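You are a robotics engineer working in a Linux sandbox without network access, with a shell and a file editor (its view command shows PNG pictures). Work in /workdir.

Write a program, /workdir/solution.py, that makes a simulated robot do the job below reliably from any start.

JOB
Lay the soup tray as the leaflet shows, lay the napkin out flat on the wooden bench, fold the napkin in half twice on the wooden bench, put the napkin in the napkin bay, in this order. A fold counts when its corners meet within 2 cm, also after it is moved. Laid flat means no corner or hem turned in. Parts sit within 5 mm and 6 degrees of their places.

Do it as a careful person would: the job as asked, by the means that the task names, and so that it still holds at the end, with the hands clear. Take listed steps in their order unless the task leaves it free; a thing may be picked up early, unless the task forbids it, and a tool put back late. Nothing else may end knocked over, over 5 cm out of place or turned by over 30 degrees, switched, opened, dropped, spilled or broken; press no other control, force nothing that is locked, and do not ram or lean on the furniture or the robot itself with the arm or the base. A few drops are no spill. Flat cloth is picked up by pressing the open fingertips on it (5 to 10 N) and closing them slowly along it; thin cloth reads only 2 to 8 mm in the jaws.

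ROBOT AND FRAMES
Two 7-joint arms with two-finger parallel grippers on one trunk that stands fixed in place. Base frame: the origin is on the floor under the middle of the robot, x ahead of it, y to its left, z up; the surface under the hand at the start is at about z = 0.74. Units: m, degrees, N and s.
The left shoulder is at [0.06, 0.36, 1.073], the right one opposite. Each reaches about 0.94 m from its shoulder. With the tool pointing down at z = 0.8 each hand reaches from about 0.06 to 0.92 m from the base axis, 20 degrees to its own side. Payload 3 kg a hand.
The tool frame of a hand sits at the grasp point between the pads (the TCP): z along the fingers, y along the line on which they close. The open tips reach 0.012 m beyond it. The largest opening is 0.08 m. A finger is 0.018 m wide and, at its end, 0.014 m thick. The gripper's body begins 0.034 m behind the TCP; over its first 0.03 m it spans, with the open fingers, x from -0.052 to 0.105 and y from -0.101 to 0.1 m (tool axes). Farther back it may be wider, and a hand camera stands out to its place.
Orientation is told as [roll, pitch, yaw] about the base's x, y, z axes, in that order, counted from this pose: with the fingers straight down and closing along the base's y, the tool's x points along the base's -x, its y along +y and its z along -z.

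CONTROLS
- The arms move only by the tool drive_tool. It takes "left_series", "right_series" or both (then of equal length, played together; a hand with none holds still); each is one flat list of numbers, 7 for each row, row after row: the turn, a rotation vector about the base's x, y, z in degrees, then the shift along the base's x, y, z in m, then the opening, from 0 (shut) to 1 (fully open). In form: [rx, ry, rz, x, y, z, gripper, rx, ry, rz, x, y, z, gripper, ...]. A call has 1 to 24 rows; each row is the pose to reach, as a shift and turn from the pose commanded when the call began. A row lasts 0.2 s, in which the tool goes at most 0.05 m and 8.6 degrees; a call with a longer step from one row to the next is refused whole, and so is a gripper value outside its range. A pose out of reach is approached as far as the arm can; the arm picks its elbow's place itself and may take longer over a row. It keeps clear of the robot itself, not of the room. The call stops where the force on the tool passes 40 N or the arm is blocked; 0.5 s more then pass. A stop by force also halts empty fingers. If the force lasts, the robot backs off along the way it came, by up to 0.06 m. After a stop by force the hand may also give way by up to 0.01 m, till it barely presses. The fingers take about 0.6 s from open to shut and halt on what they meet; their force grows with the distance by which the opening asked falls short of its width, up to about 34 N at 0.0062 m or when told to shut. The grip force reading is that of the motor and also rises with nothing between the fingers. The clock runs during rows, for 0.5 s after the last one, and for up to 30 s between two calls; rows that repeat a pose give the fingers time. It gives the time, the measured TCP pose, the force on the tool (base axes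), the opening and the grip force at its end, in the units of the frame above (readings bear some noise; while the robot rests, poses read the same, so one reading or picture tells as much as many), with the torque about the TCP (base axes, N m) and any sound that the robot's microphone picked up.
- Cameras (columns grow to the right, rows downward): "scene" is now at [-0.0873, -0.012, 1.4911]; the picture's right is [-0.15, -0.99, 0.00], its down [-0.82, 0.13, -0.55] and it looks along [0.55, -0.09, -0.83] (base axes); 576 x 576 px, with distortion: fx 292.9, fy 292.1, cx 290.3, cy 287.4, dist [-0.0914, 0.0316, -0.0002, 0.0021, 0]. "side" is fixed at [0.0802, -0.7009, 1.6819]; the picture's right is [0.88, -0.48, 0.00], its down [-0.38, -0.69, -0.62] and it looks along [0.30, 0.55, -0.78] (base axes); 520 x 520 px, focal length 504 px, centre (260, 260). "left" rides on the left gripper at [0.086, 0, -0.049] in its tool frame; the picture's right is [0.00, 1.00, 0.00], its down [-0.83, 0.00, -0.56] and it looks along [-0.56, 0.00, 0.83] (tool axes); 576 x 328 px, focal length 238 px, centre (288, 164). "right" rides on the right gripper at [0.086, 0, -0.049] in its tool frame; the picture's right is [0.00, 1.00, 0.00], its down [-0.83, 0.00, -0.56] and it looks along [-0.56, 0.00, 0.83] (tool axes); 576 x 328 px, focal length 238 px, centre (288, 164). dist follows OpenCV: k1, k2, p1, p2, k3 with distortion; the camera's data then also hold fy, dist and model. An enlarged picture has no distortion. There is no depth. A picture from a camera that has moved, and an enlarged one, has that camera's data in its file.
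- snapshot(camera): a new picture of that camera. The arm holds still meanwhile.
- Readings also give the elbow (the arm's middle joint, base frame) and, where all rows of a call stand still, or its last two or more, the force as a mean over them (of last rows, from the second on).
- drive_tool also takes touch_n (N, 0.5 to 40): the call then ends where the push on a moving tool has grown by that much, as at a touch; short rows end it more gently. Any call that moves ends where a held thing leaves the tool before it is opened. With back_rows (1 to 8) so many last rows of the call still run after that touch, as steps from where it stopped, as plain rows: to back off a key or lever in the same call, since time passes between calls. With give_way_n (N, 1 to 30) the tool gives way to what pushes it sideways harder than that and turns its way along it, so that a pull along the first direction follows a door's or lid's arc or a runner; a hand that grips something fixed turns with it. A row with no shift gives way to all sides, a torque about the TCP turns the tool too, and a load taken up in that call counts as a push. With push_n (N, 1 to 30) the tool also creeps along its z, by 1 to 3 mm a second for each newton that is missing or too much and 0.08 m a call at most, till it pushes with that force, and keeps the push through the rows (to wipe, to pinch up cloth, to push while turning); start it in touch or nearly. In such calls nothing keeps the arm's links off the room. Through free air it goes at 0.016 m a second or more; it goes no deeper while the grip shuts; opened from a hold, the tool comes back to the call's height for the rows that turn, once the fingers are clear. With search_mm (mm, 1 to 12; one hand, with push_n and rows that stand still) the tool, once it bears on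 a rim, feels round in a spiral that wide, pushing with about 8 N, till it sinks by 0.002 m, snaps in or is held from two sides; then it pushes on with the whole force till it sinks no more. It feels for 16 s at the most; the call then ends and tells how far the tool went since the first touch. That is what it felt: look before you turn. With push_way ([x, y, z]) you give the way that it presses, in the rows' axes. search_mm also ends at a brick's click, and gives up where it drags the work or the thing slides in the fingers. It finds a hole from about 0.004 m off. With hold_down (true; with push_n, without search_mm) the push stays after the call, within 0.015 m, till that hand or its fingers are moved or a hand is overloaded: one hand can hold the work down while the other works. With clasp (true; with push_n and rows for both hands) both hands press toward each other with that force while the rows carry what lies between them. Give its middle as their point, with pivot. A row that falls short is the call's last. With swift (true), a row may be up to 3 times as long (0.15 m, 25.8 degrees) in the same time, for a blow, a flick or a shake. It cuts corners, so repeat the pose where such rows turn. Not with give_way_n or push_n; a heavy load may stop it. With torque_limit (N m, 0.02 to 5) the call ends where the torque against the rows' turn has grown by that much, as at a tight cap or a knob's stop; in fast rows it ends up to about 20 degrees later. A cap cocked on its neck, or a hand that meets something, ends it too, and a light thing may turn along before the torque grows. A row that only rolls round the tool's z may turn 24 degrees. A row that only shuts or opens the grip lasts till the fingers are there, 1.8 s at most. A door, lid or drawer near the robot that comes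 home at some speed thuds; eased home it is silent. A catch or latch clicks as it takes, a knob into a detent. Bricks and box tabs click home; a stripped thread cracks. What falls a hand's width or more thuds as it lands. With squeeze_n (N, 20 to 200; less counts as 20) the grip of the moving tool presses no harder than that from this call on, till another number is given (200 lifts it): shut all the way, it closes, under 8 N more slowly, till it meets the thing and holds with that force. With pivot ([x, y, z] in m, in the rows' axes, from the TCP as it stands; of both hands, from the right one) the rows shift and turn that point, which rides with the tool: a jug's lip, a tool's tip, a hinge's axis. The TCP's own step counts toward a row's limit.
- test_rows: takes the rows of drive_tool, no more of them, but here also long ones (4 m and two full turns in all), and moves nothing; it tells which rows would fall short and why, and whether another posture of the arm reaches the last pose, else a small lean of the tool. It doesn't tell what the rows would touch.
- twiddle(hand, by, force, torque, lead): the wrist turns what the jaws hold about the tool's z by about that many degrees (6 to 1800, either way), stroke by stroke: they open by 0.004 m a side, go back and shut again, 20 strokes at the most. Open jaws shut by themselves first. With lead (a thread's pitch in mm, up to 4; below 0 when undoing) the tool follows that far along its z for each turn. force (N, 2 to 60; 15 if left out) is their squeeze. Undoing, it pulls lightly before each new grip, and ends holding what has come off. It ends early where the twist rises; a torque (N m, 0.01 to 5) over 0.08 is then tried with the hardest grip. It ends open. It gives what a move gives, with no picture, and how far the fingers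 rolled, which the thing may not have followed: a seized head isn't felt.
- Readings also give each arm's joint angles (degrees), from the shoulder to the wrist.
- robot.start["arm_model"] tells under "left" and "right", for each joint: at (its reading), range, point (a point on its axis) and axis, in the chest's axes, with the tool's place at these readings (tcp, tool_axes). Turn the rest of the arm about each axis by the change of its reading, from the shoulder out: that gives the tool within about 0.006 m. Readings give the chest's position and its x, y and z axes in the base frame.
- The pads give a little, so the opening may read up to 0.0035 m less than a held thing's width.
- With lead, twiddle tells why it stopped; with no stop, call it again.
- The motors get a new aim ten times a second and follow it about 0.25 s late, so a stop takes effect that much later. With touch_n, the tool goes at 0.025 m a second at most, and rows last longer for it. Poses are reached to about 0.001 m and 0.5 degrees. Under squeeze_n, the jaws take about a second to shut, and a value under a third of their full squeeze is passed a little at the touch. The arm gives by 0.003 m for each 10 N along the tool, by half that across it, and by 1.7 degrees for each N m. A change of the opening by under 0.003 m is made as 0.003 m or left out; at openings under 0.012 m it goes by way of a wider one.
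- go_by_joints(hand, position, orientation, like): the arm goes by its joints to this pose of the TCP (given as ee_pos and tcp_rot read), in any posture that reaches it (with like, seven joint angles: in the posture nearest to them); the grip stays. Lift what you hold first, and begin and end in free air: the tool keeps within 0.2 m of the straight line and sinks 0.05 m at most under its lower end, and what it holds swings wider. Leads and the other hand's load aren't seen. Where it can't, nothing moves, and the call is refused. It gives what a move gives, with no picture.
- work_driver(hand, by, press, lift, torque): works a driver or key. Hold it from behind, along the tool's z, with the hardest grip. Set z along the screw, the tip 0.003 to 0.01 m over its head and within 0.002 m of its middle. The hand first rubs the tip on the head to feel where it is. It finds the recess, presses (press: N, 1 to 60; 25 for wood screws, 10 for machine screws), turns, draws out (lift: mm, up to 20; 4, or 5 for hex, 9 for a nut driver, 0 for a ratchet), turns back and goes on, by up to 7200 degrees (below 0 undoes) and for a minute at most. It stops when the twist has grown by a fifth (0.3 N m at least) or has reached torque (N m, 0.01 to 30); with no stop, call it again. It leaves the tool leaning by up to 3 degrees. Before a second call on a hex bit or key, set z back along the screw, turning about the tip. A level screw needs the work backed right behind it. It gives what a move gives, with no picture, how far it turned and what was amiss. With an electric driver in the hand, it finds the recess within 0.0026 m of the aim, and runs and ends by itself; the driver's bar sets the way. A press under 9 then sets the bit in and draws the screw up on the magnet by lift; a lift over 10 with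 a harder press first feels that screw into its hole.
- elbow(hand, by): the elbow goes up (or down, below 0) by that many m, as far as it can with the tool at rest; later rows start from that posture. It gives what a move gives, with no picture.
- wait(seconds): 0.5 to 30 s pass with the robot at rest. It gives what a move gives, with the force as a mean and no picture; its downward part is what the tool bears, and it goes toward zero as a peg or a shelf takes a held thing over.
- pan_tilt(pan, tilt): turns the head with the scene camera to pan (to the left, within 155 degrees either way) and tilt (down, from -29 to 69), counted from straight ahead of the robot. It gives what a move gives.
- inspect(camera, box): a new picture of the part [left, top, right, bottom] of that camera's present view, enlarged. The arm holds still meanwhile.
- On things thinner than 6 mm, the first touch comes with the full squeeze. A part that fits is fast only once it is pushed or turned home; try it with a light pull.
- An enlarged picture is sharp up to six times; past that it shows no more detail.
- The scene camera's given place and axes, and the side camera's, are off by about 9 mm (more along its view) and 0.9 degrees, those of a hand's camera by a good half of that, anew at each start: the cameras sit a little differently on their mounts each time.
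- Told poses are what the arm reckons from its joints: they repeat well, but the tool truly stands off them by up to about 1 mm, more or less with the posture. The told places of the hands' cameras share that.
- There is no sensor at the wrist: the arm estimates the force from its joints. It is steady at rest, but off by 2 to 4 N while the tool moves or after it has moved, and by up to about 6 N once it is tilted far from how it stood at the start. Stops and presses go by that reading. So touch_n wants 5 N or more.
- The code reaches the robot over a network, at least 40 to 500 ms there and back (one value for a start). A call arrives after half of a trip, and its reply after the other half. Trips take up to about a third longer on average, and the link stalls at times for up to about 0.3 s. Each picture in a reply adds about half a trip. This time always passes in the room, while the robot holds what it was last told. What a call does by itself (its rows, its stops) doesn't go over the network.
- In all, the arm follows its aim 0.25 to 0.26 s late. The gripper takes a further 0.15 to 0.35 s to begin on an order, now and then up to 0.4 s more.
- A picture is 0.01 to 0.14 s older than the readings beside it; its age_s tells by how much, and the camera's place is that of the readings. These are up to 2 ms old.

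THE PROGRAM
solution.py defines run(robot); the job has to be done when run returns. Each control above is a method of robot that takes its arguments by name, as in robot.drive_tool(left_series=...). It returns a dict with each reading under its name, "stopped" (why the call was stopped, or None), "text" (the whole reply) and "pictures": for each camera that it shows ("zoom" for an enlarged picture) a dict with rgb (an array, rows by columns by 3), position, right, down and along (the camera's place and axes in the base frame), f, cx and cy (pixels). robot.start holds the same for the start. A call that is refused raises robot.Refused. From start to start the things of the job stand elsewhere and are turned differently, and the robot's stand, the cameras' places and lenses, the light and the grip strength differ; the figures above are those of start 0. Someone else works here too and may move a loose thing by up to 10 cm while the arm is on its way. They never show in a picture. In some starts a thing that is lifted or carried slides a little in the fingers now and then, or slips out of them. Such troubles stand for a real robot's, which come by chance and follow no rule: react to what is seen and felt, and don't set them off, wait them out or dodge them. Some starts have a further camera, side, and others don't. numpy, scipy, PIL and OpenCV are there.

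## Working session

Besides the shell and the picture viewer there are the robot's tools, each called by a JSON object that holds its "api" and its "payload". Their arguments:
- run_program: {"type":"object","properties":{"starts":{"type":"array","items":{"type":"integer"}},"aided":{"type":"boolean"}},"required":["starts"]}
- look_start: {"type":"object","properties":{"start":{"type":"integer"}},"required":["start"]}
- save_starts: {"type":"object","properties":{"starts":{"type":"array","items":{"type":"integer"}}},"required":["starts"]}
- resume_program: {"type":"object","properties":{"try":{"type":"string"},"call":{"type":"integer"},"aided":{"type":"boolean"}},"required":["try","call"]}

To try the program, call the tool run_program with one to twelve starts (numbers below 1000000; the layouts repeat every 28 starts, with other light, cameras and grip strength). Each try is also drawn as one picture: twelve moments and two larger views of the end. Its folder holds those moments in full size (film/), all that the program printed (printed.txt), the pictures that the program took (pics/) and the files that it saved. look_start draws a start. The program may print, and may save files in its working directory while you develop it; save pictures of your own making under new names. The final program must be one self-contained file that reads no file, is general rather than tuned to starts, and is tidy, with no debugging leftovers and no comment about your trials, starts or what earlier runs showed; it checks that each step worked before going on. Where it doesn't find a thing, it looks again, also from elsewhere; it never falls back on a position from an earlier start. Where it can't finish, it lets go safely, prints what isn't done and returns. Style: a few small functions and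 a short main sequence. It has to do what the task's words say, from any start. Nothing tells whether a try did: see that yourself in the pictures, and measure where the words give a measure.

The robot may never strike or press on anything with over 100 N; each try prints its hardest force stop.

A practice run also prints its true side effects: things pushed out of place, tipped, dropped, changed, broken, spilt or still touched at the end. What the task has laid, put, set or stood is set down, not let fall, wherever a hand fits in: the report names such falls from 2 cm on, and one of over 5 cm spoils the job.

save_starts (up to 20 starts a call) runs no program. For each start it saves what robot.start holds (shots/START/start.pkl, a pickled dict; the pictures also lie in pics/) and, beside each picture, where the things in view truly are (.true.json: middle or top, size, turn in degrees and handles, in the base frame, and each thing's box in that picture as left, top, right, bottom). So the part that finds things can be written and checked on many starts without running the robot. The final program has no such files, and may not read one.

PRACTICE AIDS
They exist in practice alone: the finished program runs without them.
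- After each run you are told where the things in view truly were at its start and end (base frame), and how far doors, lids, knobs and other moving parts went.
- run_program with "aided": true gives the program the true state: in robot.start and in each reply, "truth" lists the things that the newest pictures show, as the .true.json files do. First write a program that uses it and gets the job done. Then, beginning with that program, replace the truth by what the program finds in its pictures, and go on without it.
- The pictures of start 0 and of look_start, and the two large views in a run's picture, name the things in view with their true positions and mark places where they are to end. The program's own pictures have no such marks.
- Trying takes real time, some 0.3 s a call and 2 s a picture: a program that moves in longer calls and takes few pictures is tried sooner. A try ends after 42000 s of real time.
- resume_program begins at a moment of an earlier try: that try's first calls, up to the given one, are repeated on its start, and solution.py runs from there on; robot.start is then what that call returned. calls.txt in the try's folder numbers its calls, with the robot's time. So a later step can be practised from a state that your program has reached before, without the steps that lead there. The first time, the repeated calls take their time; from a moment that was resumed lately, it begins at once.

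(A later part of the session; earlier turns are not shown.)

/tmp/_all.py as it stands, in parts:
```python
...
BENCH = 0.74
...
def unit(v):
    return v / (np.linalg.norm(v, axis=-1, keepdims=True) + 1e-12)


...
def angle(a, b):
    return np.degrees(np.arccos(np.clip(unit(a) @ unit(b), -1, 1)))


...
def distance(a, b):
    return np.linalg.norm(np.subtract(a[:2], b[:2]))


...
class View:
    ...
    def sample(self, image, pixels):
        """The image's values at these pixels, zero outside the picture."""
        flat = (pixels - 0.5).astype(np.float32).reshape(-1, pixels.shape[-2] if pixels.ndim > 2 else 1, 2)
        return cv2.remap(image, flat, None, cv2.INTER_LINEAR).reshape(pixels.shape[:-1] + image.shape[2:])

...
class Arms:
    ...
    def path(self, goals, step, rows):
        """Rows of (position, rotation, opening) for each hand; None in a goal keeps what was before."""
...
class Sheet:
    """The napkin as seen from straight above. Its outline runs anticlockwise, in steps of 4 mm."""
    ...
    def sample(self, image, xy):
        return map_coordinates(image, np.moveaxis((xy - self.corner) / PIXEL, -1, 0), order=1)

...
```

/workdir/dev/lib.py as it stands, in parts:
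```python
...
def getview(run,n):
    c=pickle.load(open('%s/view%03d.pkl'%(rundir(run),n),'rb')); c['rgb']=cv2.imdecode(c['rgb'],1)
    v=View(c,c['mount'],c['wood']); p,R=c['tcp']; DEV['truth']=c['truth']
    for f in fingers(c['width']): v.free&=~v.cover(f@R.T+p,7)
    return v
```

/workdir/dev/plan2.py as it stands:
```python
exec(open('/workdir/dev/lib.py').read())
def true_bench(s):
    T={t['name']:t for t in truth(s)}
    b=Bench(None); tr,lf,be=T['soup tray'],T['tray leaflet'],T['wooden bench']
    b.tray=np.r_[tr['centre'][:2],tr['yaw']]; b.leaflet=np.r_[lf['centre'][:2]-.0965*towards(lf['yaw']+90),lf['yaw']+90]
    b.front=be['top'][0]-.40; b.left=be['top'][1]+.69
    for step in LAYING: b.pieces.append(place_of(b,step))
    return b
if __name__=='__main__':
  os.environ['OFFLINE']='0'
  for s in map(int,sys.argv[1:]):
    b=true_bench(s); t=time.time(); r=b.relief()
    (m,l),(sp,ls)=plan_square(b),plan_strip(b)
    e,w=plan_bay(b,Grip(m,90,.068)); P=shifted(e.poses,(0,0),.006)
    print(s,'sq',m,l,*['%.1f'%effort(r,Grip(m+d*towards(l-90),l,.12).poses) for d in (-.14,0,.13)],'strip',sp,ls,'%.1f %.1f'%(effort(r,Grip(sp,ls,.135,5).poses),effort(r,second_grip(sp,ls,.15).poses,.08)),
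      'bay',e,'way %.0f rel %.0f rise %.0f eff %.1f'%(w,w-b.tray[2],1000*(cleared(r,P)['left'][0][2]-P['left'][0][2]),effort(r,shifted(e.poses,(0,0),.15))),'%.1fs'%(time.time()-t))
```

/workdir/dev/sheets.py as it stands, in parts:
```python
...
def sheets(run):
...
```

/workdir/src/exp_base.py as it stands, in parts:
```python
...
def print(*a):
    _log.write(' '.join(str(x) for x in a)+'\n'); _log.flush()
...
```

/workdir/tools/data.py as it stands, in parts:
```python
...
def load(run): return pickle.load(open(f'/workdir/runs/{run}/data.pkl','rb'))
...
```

View /workdir/view/a.png

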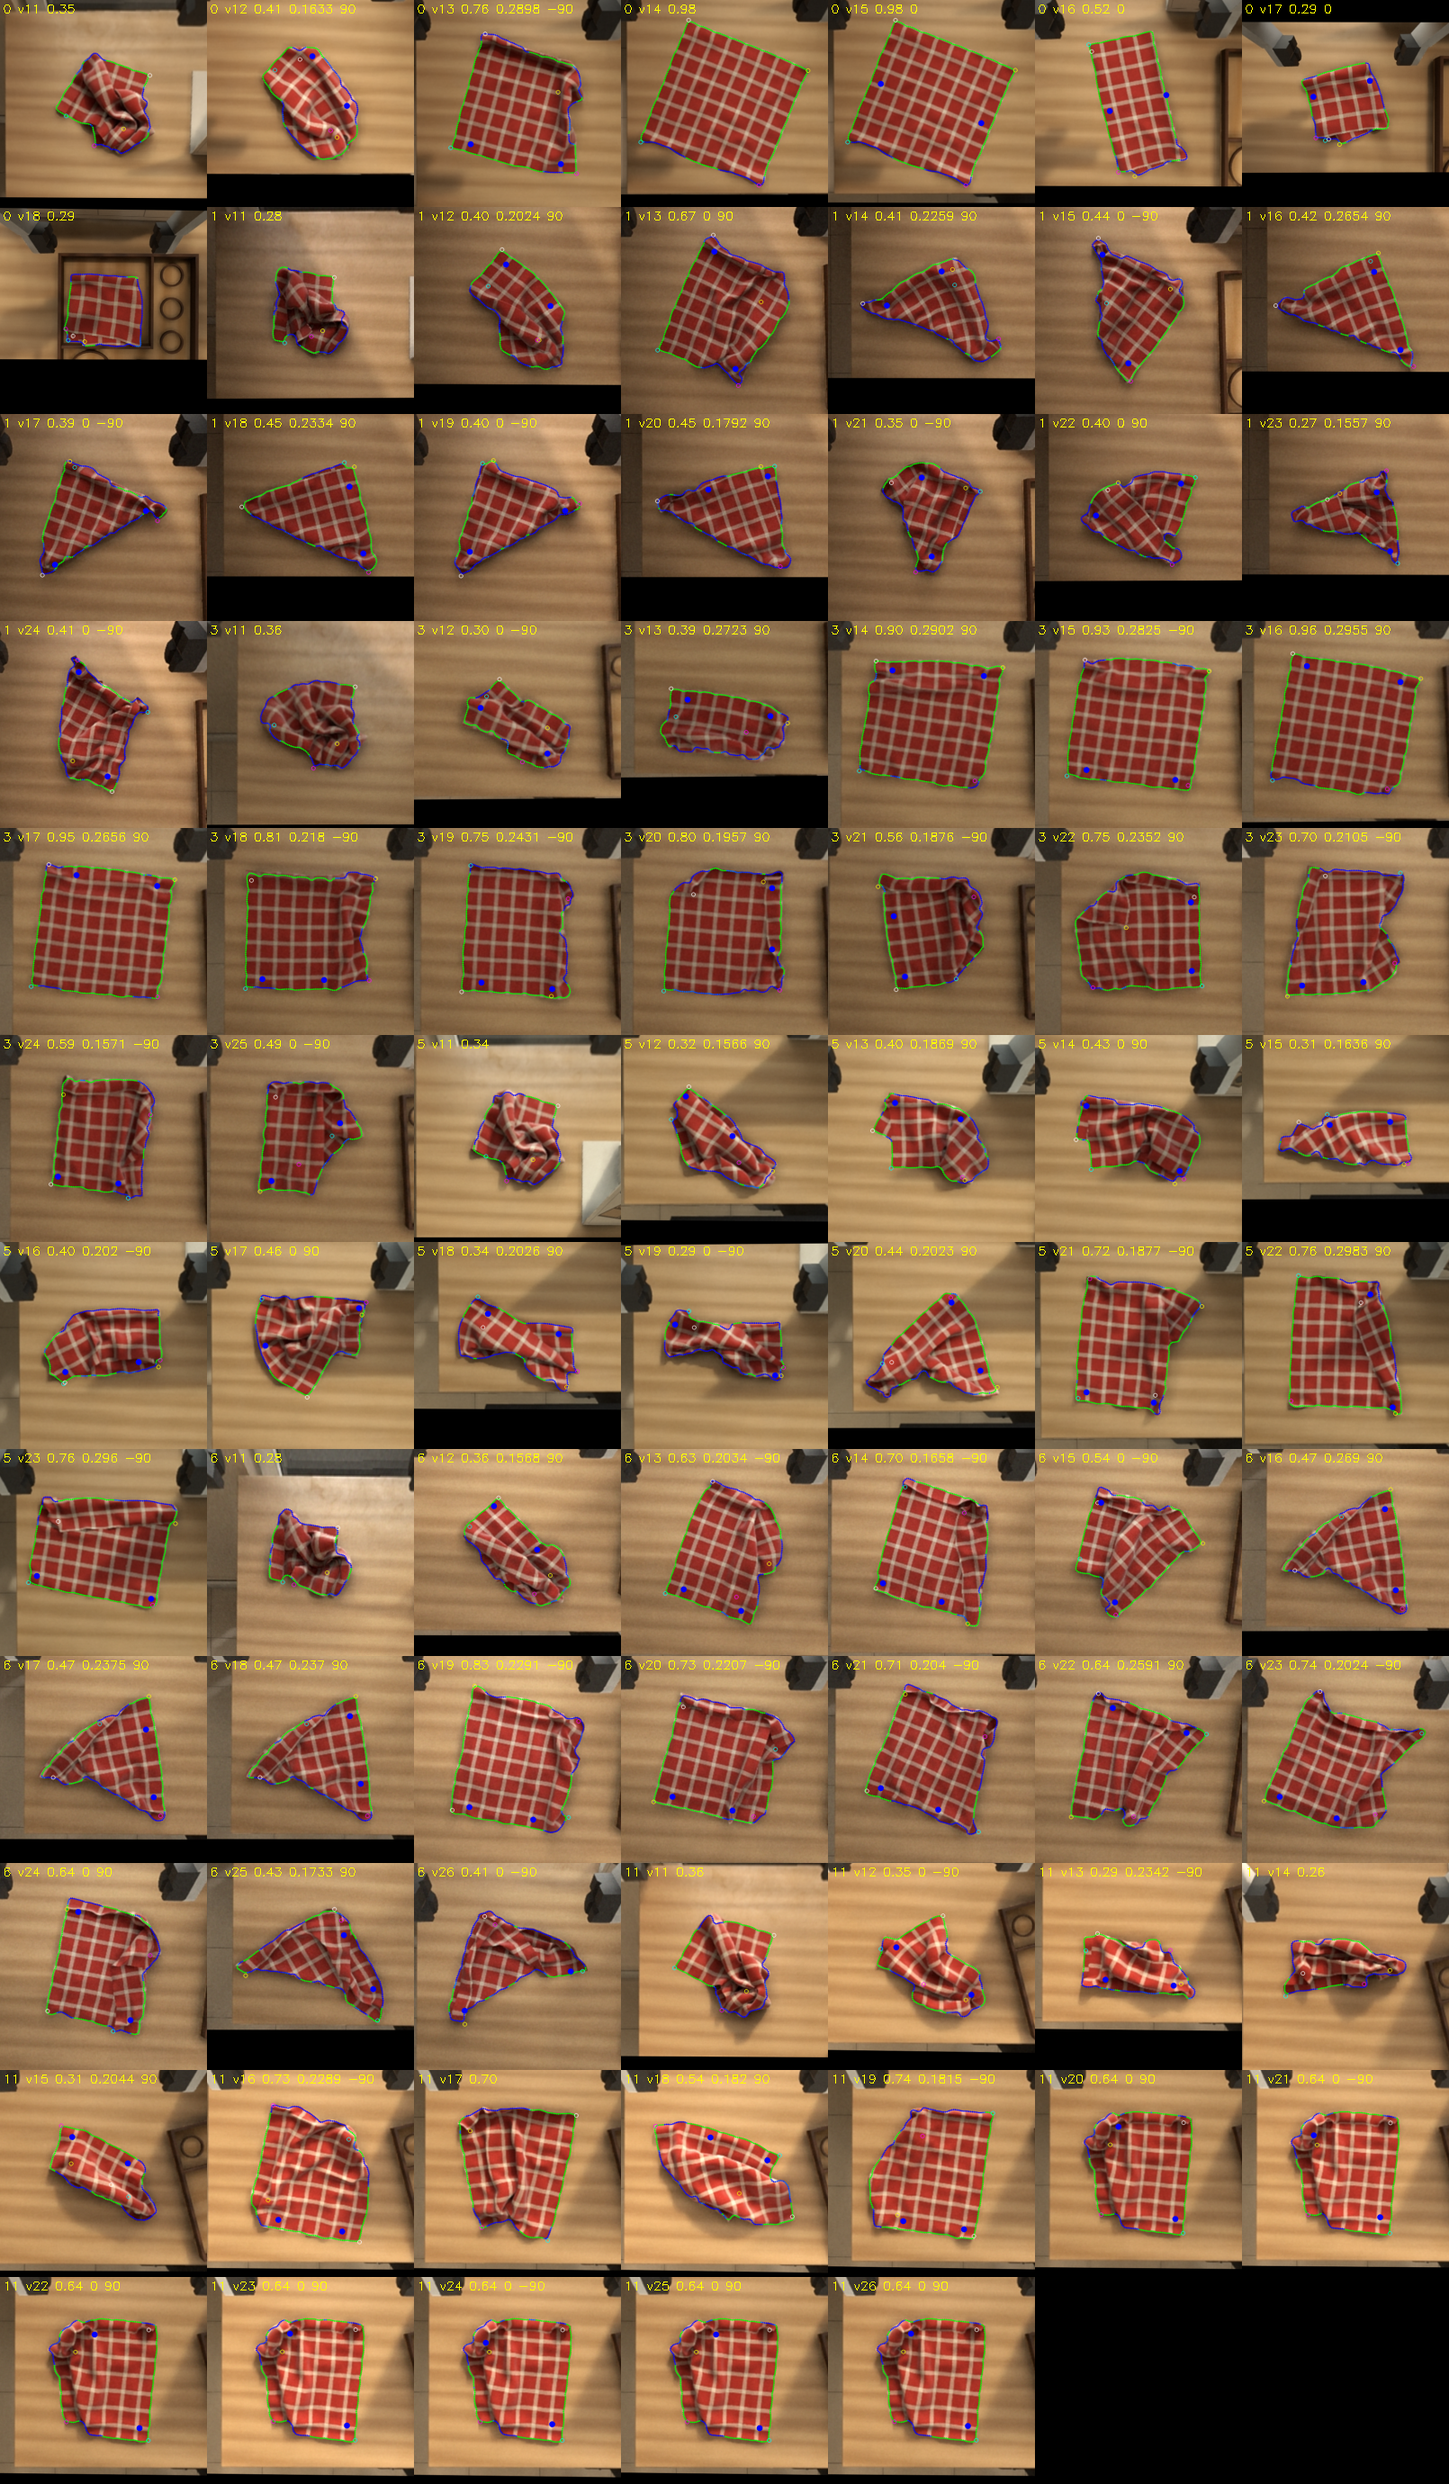

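```bash
cd /workdir
cat dev/cl.py; cat > dev/t10.py <<'E'
import sys; sys.argv=sys.argv[:1]
exec(open('/workdir/dev/sheets.py').read())
data=[]
for run in sorted(glob.glob('/workdir/runs/047_start*'))+sorted(glob.glob('/workdir/runs/044_start*')):
    run=os.path.basename(run); last=None
    for d in sheets(run):
        if d['share']<0.2 or d['K'] is None: continue
        if last is not None and abs(last-d['K']).max()<0.003: continue
        last=d['K']
        data.append((run,d['n'],d['mid'],d['K']))
pickle.dump(data,open('/workdir/dev/labelled.pkl','wb')); print(len(data))
E
python dev/t10.py
cat > dev/t11.py <<'E'
exec(open('/workdir/dev/cl.py').read())
def tips(self):
    o=self.outline; ahead,behind=(unit(np.roll(o,-12*s,0)-np.roll(o,-3*s,0)) for s in (1,-1))
    sharp=np.sum((o-(np.roll(o,8,0)+np.roll(o,-8,0))/2)*-self.inward,1)
    found=[]
    for i in np.flatnonzero((sharp>0.012)&(sharp==maximum_filter1d(sharp,11,mode='wrap'))):
        a,b=ahead[i],behind[i]
        if not 55<angle(a,b)<125: continue
        p,q=o[(i+7)%len(o)],o[i-7]
        apex=p+a*np.linalg.solve(np.array([a,-b]).T,q-p)[0]
        d=np.arange(0.006,0.058,0.002)
        W=self.sample(self.white*self.mask,apex+d[:,None,None]*a+d[None,:,None]*b)
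        prof=[W.mean(k) for k in (0,1)]
        c=[p[(d>0.021)&(d<0.043)].max()-p[d<0.017].max() for p in prof]
        T=max(np.corrcoef(W.ravel(),np.maximum(np.exp(-((d[:,None]-m)/0.005)**2),np.exp(-((d[None]-n)/0.005)**2)).ravel())[0,1] for m in np.arange(0.024,0.043,0.003) for n in np.arange(0.024,0.043,0.003))
        found.append((i,apex,angle(a,b),distance(apex,o[i]),min(c),T))
    return found
from scipy.ndimage import maximum_filter1d
rows=[];miss=0;tot=0
for run,n,mid,K in pickle.load(open('/workdir/dev/labelled.pkl','rb')):
    sh=Sheet(getview(run,n),mid,BENCH+.001); F=tips(sh)
    for i,apex,ang,gap,c,T in F:
        e=np.linalg.norm(K[:,:2]-apex,axis=1); k=e.argmin()
        rows.append((run,n,mid,apex,ang,gap,c,T,e[k],K[k,2]))
    for k in K:
        if np.linalg.norm(sh.outline-k[:2],axis=1).min()<0.006:
            tot+=1; miss+=not any(distance(f[1],k)<0.015 for f in F)
pickle.dump(rows,open('/workdir/dev/tips.pkl','wb'))
print(len(rows),'corners on outline',tot,'not candidates',miss)
R=np.array([r[4:] for r in rows]); good=R[:,4]<0.014
for name,col,ths in (('c',2,(0,.1,.2,.3,.4,.5)),('T',3,(.3,.4,.5,.6,.7,.8))):
    print(name,[(t,int((good&(R[:,col]>t)).sum()),int((~good&(R[:,col]>t)).sum())) for t in ths],good.sum(),(~good).sum())
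s=good&(R[:,3]>.6); print('err',np.percentile(R[s,4],[50,75,90,97]))
E
time python dev/t11.py
```

```text
__name__='x'
exec(open('/workdir/dev/plan2.py').read())
def show(sheet,size=0.46,K=None,grip=None,hems=True,pitch=0.001,middle=None):
    m=sheet.middle if middle is None else middle
    n=int(size/pitch); c=m-size/2
    im=ground(sheet.view,sheet.view.rgb,BENCH+.001,c,(n,n),pitch).astype(np.uint8)[::-1,::-1,::-1].copy()
    px=lambda p:(n-.5-(np.asarray(p)[...,:2]-c)/pitch)[...,::-1]
    if hems:
        for p,h in zip(sheet.outline,sheet.hems()): dots(im,px(p)[None],(255,int(255*h),0) if h<.5 else (0,255,0),20)
    if K is not None:
        for k,col in zip(K,[(0,255,255),(255,0,255),(255,255,0),(255,255,255)]): cv2.circle(im,tuple(np.int32(px(k)*16)),70,col,1,cv2.LINE_AA,4)
    if grip is not None and grip[0] is not None:
        for s in (1,-1): cv2.circle(im,tuple(np.int32(px(grip[0]+s*grip[2]*towards(grip[1])))),7,(255,0,0),-1)
    return im
212
732 corners on outline 546 not candidates 185
c [(0, 326, 242), (0.1, 308, 184), (0.2, 279, 127), (0.3, 246, 67), (0.4, 230, 47), (0.5, 195, 37)] 375 357
T [(0.3, 344, 267), (0.4, 324, 214), (0.5, 287, 147), (0.6, 270, 100), (0.7, 233, 56), (0.8, 195, 40)] 375 357
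err [0.0042 0.0058 0.0081 0.0117]
real	0m43.972s
user	0m39.162s
sys	0m5.824s
```

```bash
cd /workdir; ls; wc -l part/*.py
```

```text
__pycache__
build.py
dev
mk.sh
part
pics
runs
shots
solution.py
src
start0
tools
view
   63 part/10_basics.py
   98 part/20_views.py
  159 part/25_arms.py
  126 part/30_tray.py
   93 part/40_ware.py
  150 part/45_find.py
  232 part/50_bench.py
  215 part/60_laying.py
   78 part/70_napkin.py
  314 part/80_folding.py
   15 part/90_main.py
 1543 total
```

```bash
cd /workdir; cat part/10_basics.py part/20_views.py part/25_arms.py
```

```text
"""Lay the soup tray, then spread the napkin, fold it twice and put it in the napkin bay."""
import copy
import itertools

import cv2
import numpy as np
from scipy.ndimage import gaussian_filter1d, map_coordinates, uniform_filter1d
from scipy.optimize import least_squares
from scipy.spatial.transform import Rotation as Rot

BENCH = 0.74
UP = np.array([0.0, 0.0, 1.0])
DOWN = np.diag([-1.0, 1.0, -1.0])
HANDS = ("left", "right")


class Unfinished(Exception):
    """A step that could not be done."""


# ---------------------------------------------------------------- geometry

def unit(v):
    return v / (np.linalg.norm(v, axis=-1, keepdims=True) + 1e-12)


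def at(xy, z):
    return np.array([xy[0], xy[1], z])


def heading(v):
    return np.degrees(np.arctan2(v[1], v[0]))


def towards(degrees):
    return np.array([np.cos(np.radians(degrees)), np.sin(np.radians(degrees))])


def turn(axis, degrees):
    return Rot.from_rotvec(unit(np.asarray(axis, float)) * degrees, degrees=True).as_matrix()


def angle(a, b):
    return np.degrees(np.arccos(np.clip(unit(a) @ unit(b), -1, 1)))


def swing(a, b):
    """The smallest rotation that takes direction a to direction b."""
    axis = np.cross(a, b)
    return turn(axis if np.linalg.norm(axis) > 1e-9 else np.cross(a, [0.6, 0.8, 0.01]), angle(a, b))


def tool(yaw, pitch=0.0):
    """Fingers down, the camera towards yaw + 180; pitch raises the camera's side."""
    return turn(UP, yaw) @ turn([0, 1, 0], pitch) @ DOWN


def distance(a, b):
    return np.linalg.norm(np.subtract(a[:2], b[:2]))


def ramp(values, low, high):
    return np.clip((values - low) / (high - low), 0, 1)


# ---------------------------------------------------------------- pictures

class View:
    """A picture and its camera; mount is the camera's offset (turn, shift) in its own axes.

    tint holds log(red / green) and log(green / blue) less those of the bench's wood, light the log brightness.
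    """

    def __init__(self, picture, mount=np.zeros(6), wood=(0.22, 0.35)):
        self.picture = picture
        self.rgb = picture["rgb"].astype(np.float32)
        self.smooth = cv2.GaussianBlur(self.rgb, (0, 0), 0.7)
        self.told = Rot.from_matrix([picture[k] for k in ("right", "down", "along")]).as_matrix()
        self.free = np.ones(self.rgb.shape[:2], np.uint8)
        logs = np.log(cv2.GaussianBlur(self.rgb, (0, 0), 1.0) + 6)
        self.tint = logs[..., :2] - logs[..., 1:] - wood
        self.light = logs.mean(2) - np.percentile(logs.mean(2), 70)
        self.remount(mount)

    def remount(self, mount):
        self.eye = self.picture["position"] + mount[3:] @ self.told
        self.axes = Rot.from_rotvec(-mount[:3]).as_matrix() @ self.told

    def project(self, points):
        q = (points - self.eye) @ self.axes.T
        return q[..., :2] / np.maximum(q[..., 2:], 1e-3) * self.picture["f"] + [self.picture["cx"], self.picture["cy"]]

    def sample(self, image, pixels):
        """The image's values at these pixels, zero outside the picture."""
        flat = (pixels - 0.5).astype(np.float32).reshape(-1, pixels.shape[-2] if pixels.ndim > 2 else 1, 2)
        return cv2.remap(image, flat, None, cv2.INTER_LINEAR).reshape(pixels.shape[:-1] + image.shape[2:])

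    def sees(self, points):
        return self.sample(self.free, self.project(points)) > 0

    def cover(self, points, grow=0):
        """The pixels within the points' hull, grown by so many pixels."""
        mask = np.zeros_like(self.free)
        points = points[(points - self.eye) @ self.axes[2] > 0.015]
        if len(points):
            hull = cv2.convexHull(np.int32(np.clip(self.project(points), -4000, 4000)))
            cv2.fillConvexPoly(mask, hull, 1)
            if grow:
                cv2.polylines(mask, [hull], True, 1, 2 * grow)
        return mask

    def without(self, pieces):
        """The same view with these pieces masked out."""
        view = copy.copy(self)
        for piece in pieces:
            view.free = view.free & ~self.cover(piece.skin(), 2)
        return view

    def scale(self, points):
        """Pixels for each metre at these points."""
        return self.picture["f"] / np.maximum((points - self.eye) @ self.axes[2], 0.02)


class Edges:
    """Where a model's edges show in a view, sought along their normals within reach (m)."""

    def __init__(self, view, points, tangents, outward, reach, contrast):
        pixels = view.project(points)
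        along = unit(view.project(points + 1e-4 * tangents) - pixels)
        normal = along[:, ::-1] * [1, -1]
        normal *= np.sign(((view.project(points + 1e-4 * outward) - pixels) * normal).sum(1) + 1e-12)[:, None]
        span = max(1.5, reach * np.median(view.scale(points)))
        steps = np.linspace(-span, span, 2 * int(min(3 * span, 24)) + 1)
        line = pixels[:, None] + steps[:, None] * normal[:, None]
        gap = max(0.8, span / 12) * normal[:, None]
        step = contrast(view.sample(view.smooth, line - gap), view.sample(view.smooth, line + gap))
        best = np.clip((step * (1 - 0.4 * (steps / span) ** 2)).argmax(1), 1, len(steps) - 2)
        before, peak, after = (step[np.arange(len(best)), best + k] for k in (-1, 0, 1))
        summit = np.clip((after - before) / (2 * np.maximum(2 * peak - before - after, 1e-6)), -1, 1)
        self.view, self.normal = view, normal
        self.found = pixels + (steps[best] + summit * (steps[1] - steps[0]))[:, None] * normal
        self.shown = view.sample(view.free, line[:, [0, -1]]).all(1)
        self.weight = np.clip(peak, 0, 1) * self.shown

    def misses(self, points):
        """How far, in pixels, the points lie from the edges that were found."""
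        return ((self.view.project(points) - self.found) * self.normal).sum(1)


def darker_inside(inner, outer):
    return (outer - inner).sum(-1) / 45


def much_darker_inside(inner, outer):
    return np.log((outer.sum(-1) + 25) / (inner.sum(-1) + 25)) / 0.3


def any_change(inner, outer):
    change = np.log((outer + 50) / (inner + 50))
    light = change.mean(-1, keepdims=True)
    return np.sqrt((light[..., 0] / 0.1) ** 2 + (((change - light) / 0.04) ** 2).sum(-1))


# ---------------------------------------------------------------- the arms

SHOULDER = {"left": np.array([0.06, 0.36, 1.073]), "right": np.array([0.06, -0.36, 1.073])}
LENS, SIGHT = np.array([0.086, 0.0, -0.049]), unit(np.array([-0.56, 0.0, 0.83]))
FULLY_OPEN = 0.08


def box(low, high, pitch=0.012):
    return np.array(list(itertools.product(*(np.linspace(a, b, int((b - a) / pitch) + 2) for a, b in zip(low, high)))))


BODY = np.vstack([box((-0.021, -0.102, -0.036), (0.021, 0.102, -0.035)), box((-0.02, -0.1, -0.105), (0.02, 0.1, -0.06), 0.04),
                  box((-0.053, -0.017, -0.08), (-0.03, 0.017, -0.035), 0.02), box((0.07, -0.016, -0.07), (0.104, 0.016, -0.042), 0.02),
                  box((-0.045, -0.045, -0.15), (0.045, 0.045, -0.11), 0.05), box((-0.08, -0.08, -0.24), (0.08, 0.08, -0.17), 0.08)])
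FINGER = np.vstack([box((-0.009, 0, -0.008), (0.009, 0.014, 0.012), 0.007), box((-0.01, 0.008, -0.035), (0.01, 0.026, -0.024), 0.01)])


def fingers(opening):
    return [(FINGER + [0, opening / 2, 0]) * [1, side, 1] for side in (-1, 1)]


def hand_points(opening):
    return np.vstack([BODY, *fingers(opening)])


def yaw_and_lean(hand, position, rotation):
    """The tool's yaw, taken within the range of the arm's last joint, that range's middle, and the tool's lean."""
    lean = swing(-UP, rotation[:, 2])
    middle = heading(position - 0.2 * rotation[:, 2] - SHOULDER[hand]) + (45 if hand == "right" else -45)
    yaw = middle + (heading(-(lean.T @ rotation)[:, 0]) - middle + 180) % 360 - 180
    return yaw, middle, Rot.from_matrix(lean).as_rotvec()


def stretch(hand, position, rotation):
    """How near the elbow is to fully bent or fully straight: 0 is easy, from 1 on the pose is out of reach."""
    wrist = position - 0.207 * rotation[:, 2] - SHOULDER[hand]
    along = wrist @ rotation[:, 2]
    span = np.hypot(along, np.linalg.norm(wrist - along * rotation[:, 2]) - 0.088)
    return max(0, (0.29 - span) / 0.06, (span - 0.64) / 0.065)


def strain(hand, position, rotation):
    """The same for the elbow and the last joint together."""
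    yaw, middle, _ = yaw_and_lean(hand, position, rotation)
    return max(stretch(hand, position, rotation), (abs(yaw - middle) - 100) / 45)


def eased(hand, position, rotation):
    """The pose, leant towards or away from the shoulder as far as it takes to bring it well within reach."""
    across = np.cross(UP, position - SHOULDER[hand])
    for lean in sorted(range(-40, 41, 2), key=abs):
        if stretch(hand, position, turn(across, lean) @ rotation) < 0.75:
            return position, turn(across, lean) @ rotation
    return position, rotation


def between(hand, start, end, shares):
    """Poses on the way from start to end, turning the way round that the last joint allows."""
    (yaw0, _, lean0), (yaw1, _, lean1) = yaw_and_lean(hand, *start[:2]), yaw_and_lean(hand, *end[:2])
    return [(start[0] + s * (end[0] - start[0]),
             Rot.from_rotvec(lean0 + s * (lean1 - lean0)).as_matrix() @ tool(yaw0 + s * (yaw1 - yaw0))) for s in shares]


def viewpoint(target, span, yaw, slant):
    """The tool's pose from which its camera looks at target, slant degrees off straight down."""
    rotation = tool(yaw, 34 - slant)
    return target - rotation @ (span * SIGHT + LENS), rotation


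class Arms:
    """The robot, its latest readings and what has been learnt of its hand cameras."""

    def __init__(self, robot):
        self.robot, self.state = robot, dict(robot.start)
        self.opening = {hand: FULLY_OPEN for hand in HANDS}
        self.mount = {hand: np.zeros(6) for hand in HANDS}
        self.wood = {hand: np.array([0.22, 0.35]) for hand in HANDS}

    def pose(self, hand):
        rotation = Rot.from_euler("xyz", self.state[hand + "_tcp_rot"], degrees=True).as_matrix() @ DOWN
        return np.array(self.state[hand + "_ee_pos"]), rotation

    def width(self, hand):
        return self.state[hand + "_gripper_width"]

    def path(self, goals, step, rows):
        """Rows of (position, rotation, opening) for each hand; None in a goal keeps what was before."""
        now = {hand: (*self.pose(hand), self.opening[hand]) for hand in goals[0]}
        path = {hand: [] for hand in now}
        for goal in goals:
            ends = {hand: tuple(a if b is None else b for a, b in itertools.zip_longest(now[hand], goal[hand])) for hand in now}
            count = rows
            for hand in now:
                sweep = [Rot.from_matrix(r) for _, r in between(hand, now[hand], ends[hand], np.linspace(0, 1, 7))]
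                degrees = 6 * max(np.degrees((a.inv() * b).magnitude()) for a, b in zip(sweep, sweep[1:]))
                count = max(count, int(degrees / 8) + 1, int(np.linalg.norm(ends[hand][0] - now[hand][0]) / step) + 1)
            shares = np.arange(1, count + 1) / count
            for hand in now:
                openings = now[hand][2] + shares * (ends[hand][2] - now[hand][2])
                path[hand] += [(*p, o) for p, o in zip(between(hand, now[hand], ends[hand], shares), openings)]
            now = ends
        return path

    def go(self, *goals, step=0.045, rows=1, hold=0, **options):
        """Drive through the goals, each {hand: (position, rotation, opening)}. Returns why it stopped, or None."""
        path = {hand: way + way[-1:] * hold for hand, way in self.path(goals, step, rows).items()}
        origin = {hand: self.pose(hand) for hand in path}
        for first in range(0, len(next(iter(path.values()))), 24):
            series = {}
            for hand, way in path.items():
                part, (position, rotation) = way[first:first + 24], origin[hand]
                series[hand + "_series"] = [float(v) for p, r, opening in part for v in (
                    *Rot.from_matrix(r @ rotation.T).as_rotvec(degrees=True), *(p - position), np.clip(opening / FULLY_OPEN, 0, 1))]
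                origin[hand], self.opening[hand] = part[-1][:2], part[-1][2]
            self.state.update(self.robot.drive_tool(**series, **options))
            note_move(self, path, origin, options)  # DEV
            if self.state["stopped"]:
                return self.state["stopped"]
            if "push_n" not in options and not all(self.is_at(hand, *origin[hand]) for hand in path):
                return "fell short"
        return None

    def shut(self, hands):
        """Shut the fingers till they grip with their full force."""
        for _ in range(4):
            if not self.go({hand: (None, None, 0.0) for hand in hands}, hold=2) and all(
                    self.state[hand + "_grip_force"] > 15 for hand in hands):
                return

    def is_at(self, hand, position, rotation):
        here, turned = self.pose(hand)
        return np.linalg.norm(here - position) < 0.008 and Rot.from_matrix(turned @ rotation.T).magnitude() < 0.06

    def repose(self, hand, position, rotation):
        """Go by the joints, through free air, into the arm's natural posture for this pose."""
        yaw, middle, _ = yaw_and_lean(hand, position, rotation)
        side = 1 if hand == "right" else -1
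        like = [side * (middle - side * 45), 10, 0, 125, 0, 45, side * (middle - yaw) - 45]
        try:
            self.state.update(self.robot.go_by_joints(
                hand=hand, position=position.tolist(), like=[float(joint) for joint in like],
                orientation=Rot.from_matrix(rotation @ DOWN).as_euler("xyz", degrees=True).tolist()))
            note("repose", hand, position, self.state[hand + "_joint angles"])  # DEV
        except self.robot.Refused:
            note("repose refused", hand, position)  # DEV
            return False
        return self.is_at(hand, position, rotation)

    def look(self, hand, part=None):
        """A picture by this hand's camera, or an enlarged part of one, with its own fingers masked out."""
        reply = self.robot.snapshot(camera=hand) if part is None else self.robot.inspect(camera=hand, box=part)
        view = View(reply["pictures"][hand if part is None else "zoom"], self.mount[hand], self.wood[hand])
        position, rotation = self.pose(hand)
        for finger in fingers(self.width(hand)):
            view.free &= ~view.cover(finger @ rotation.T + position, 7)
        note_view(self, hand, reply, view)  # DEV
        return view
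```

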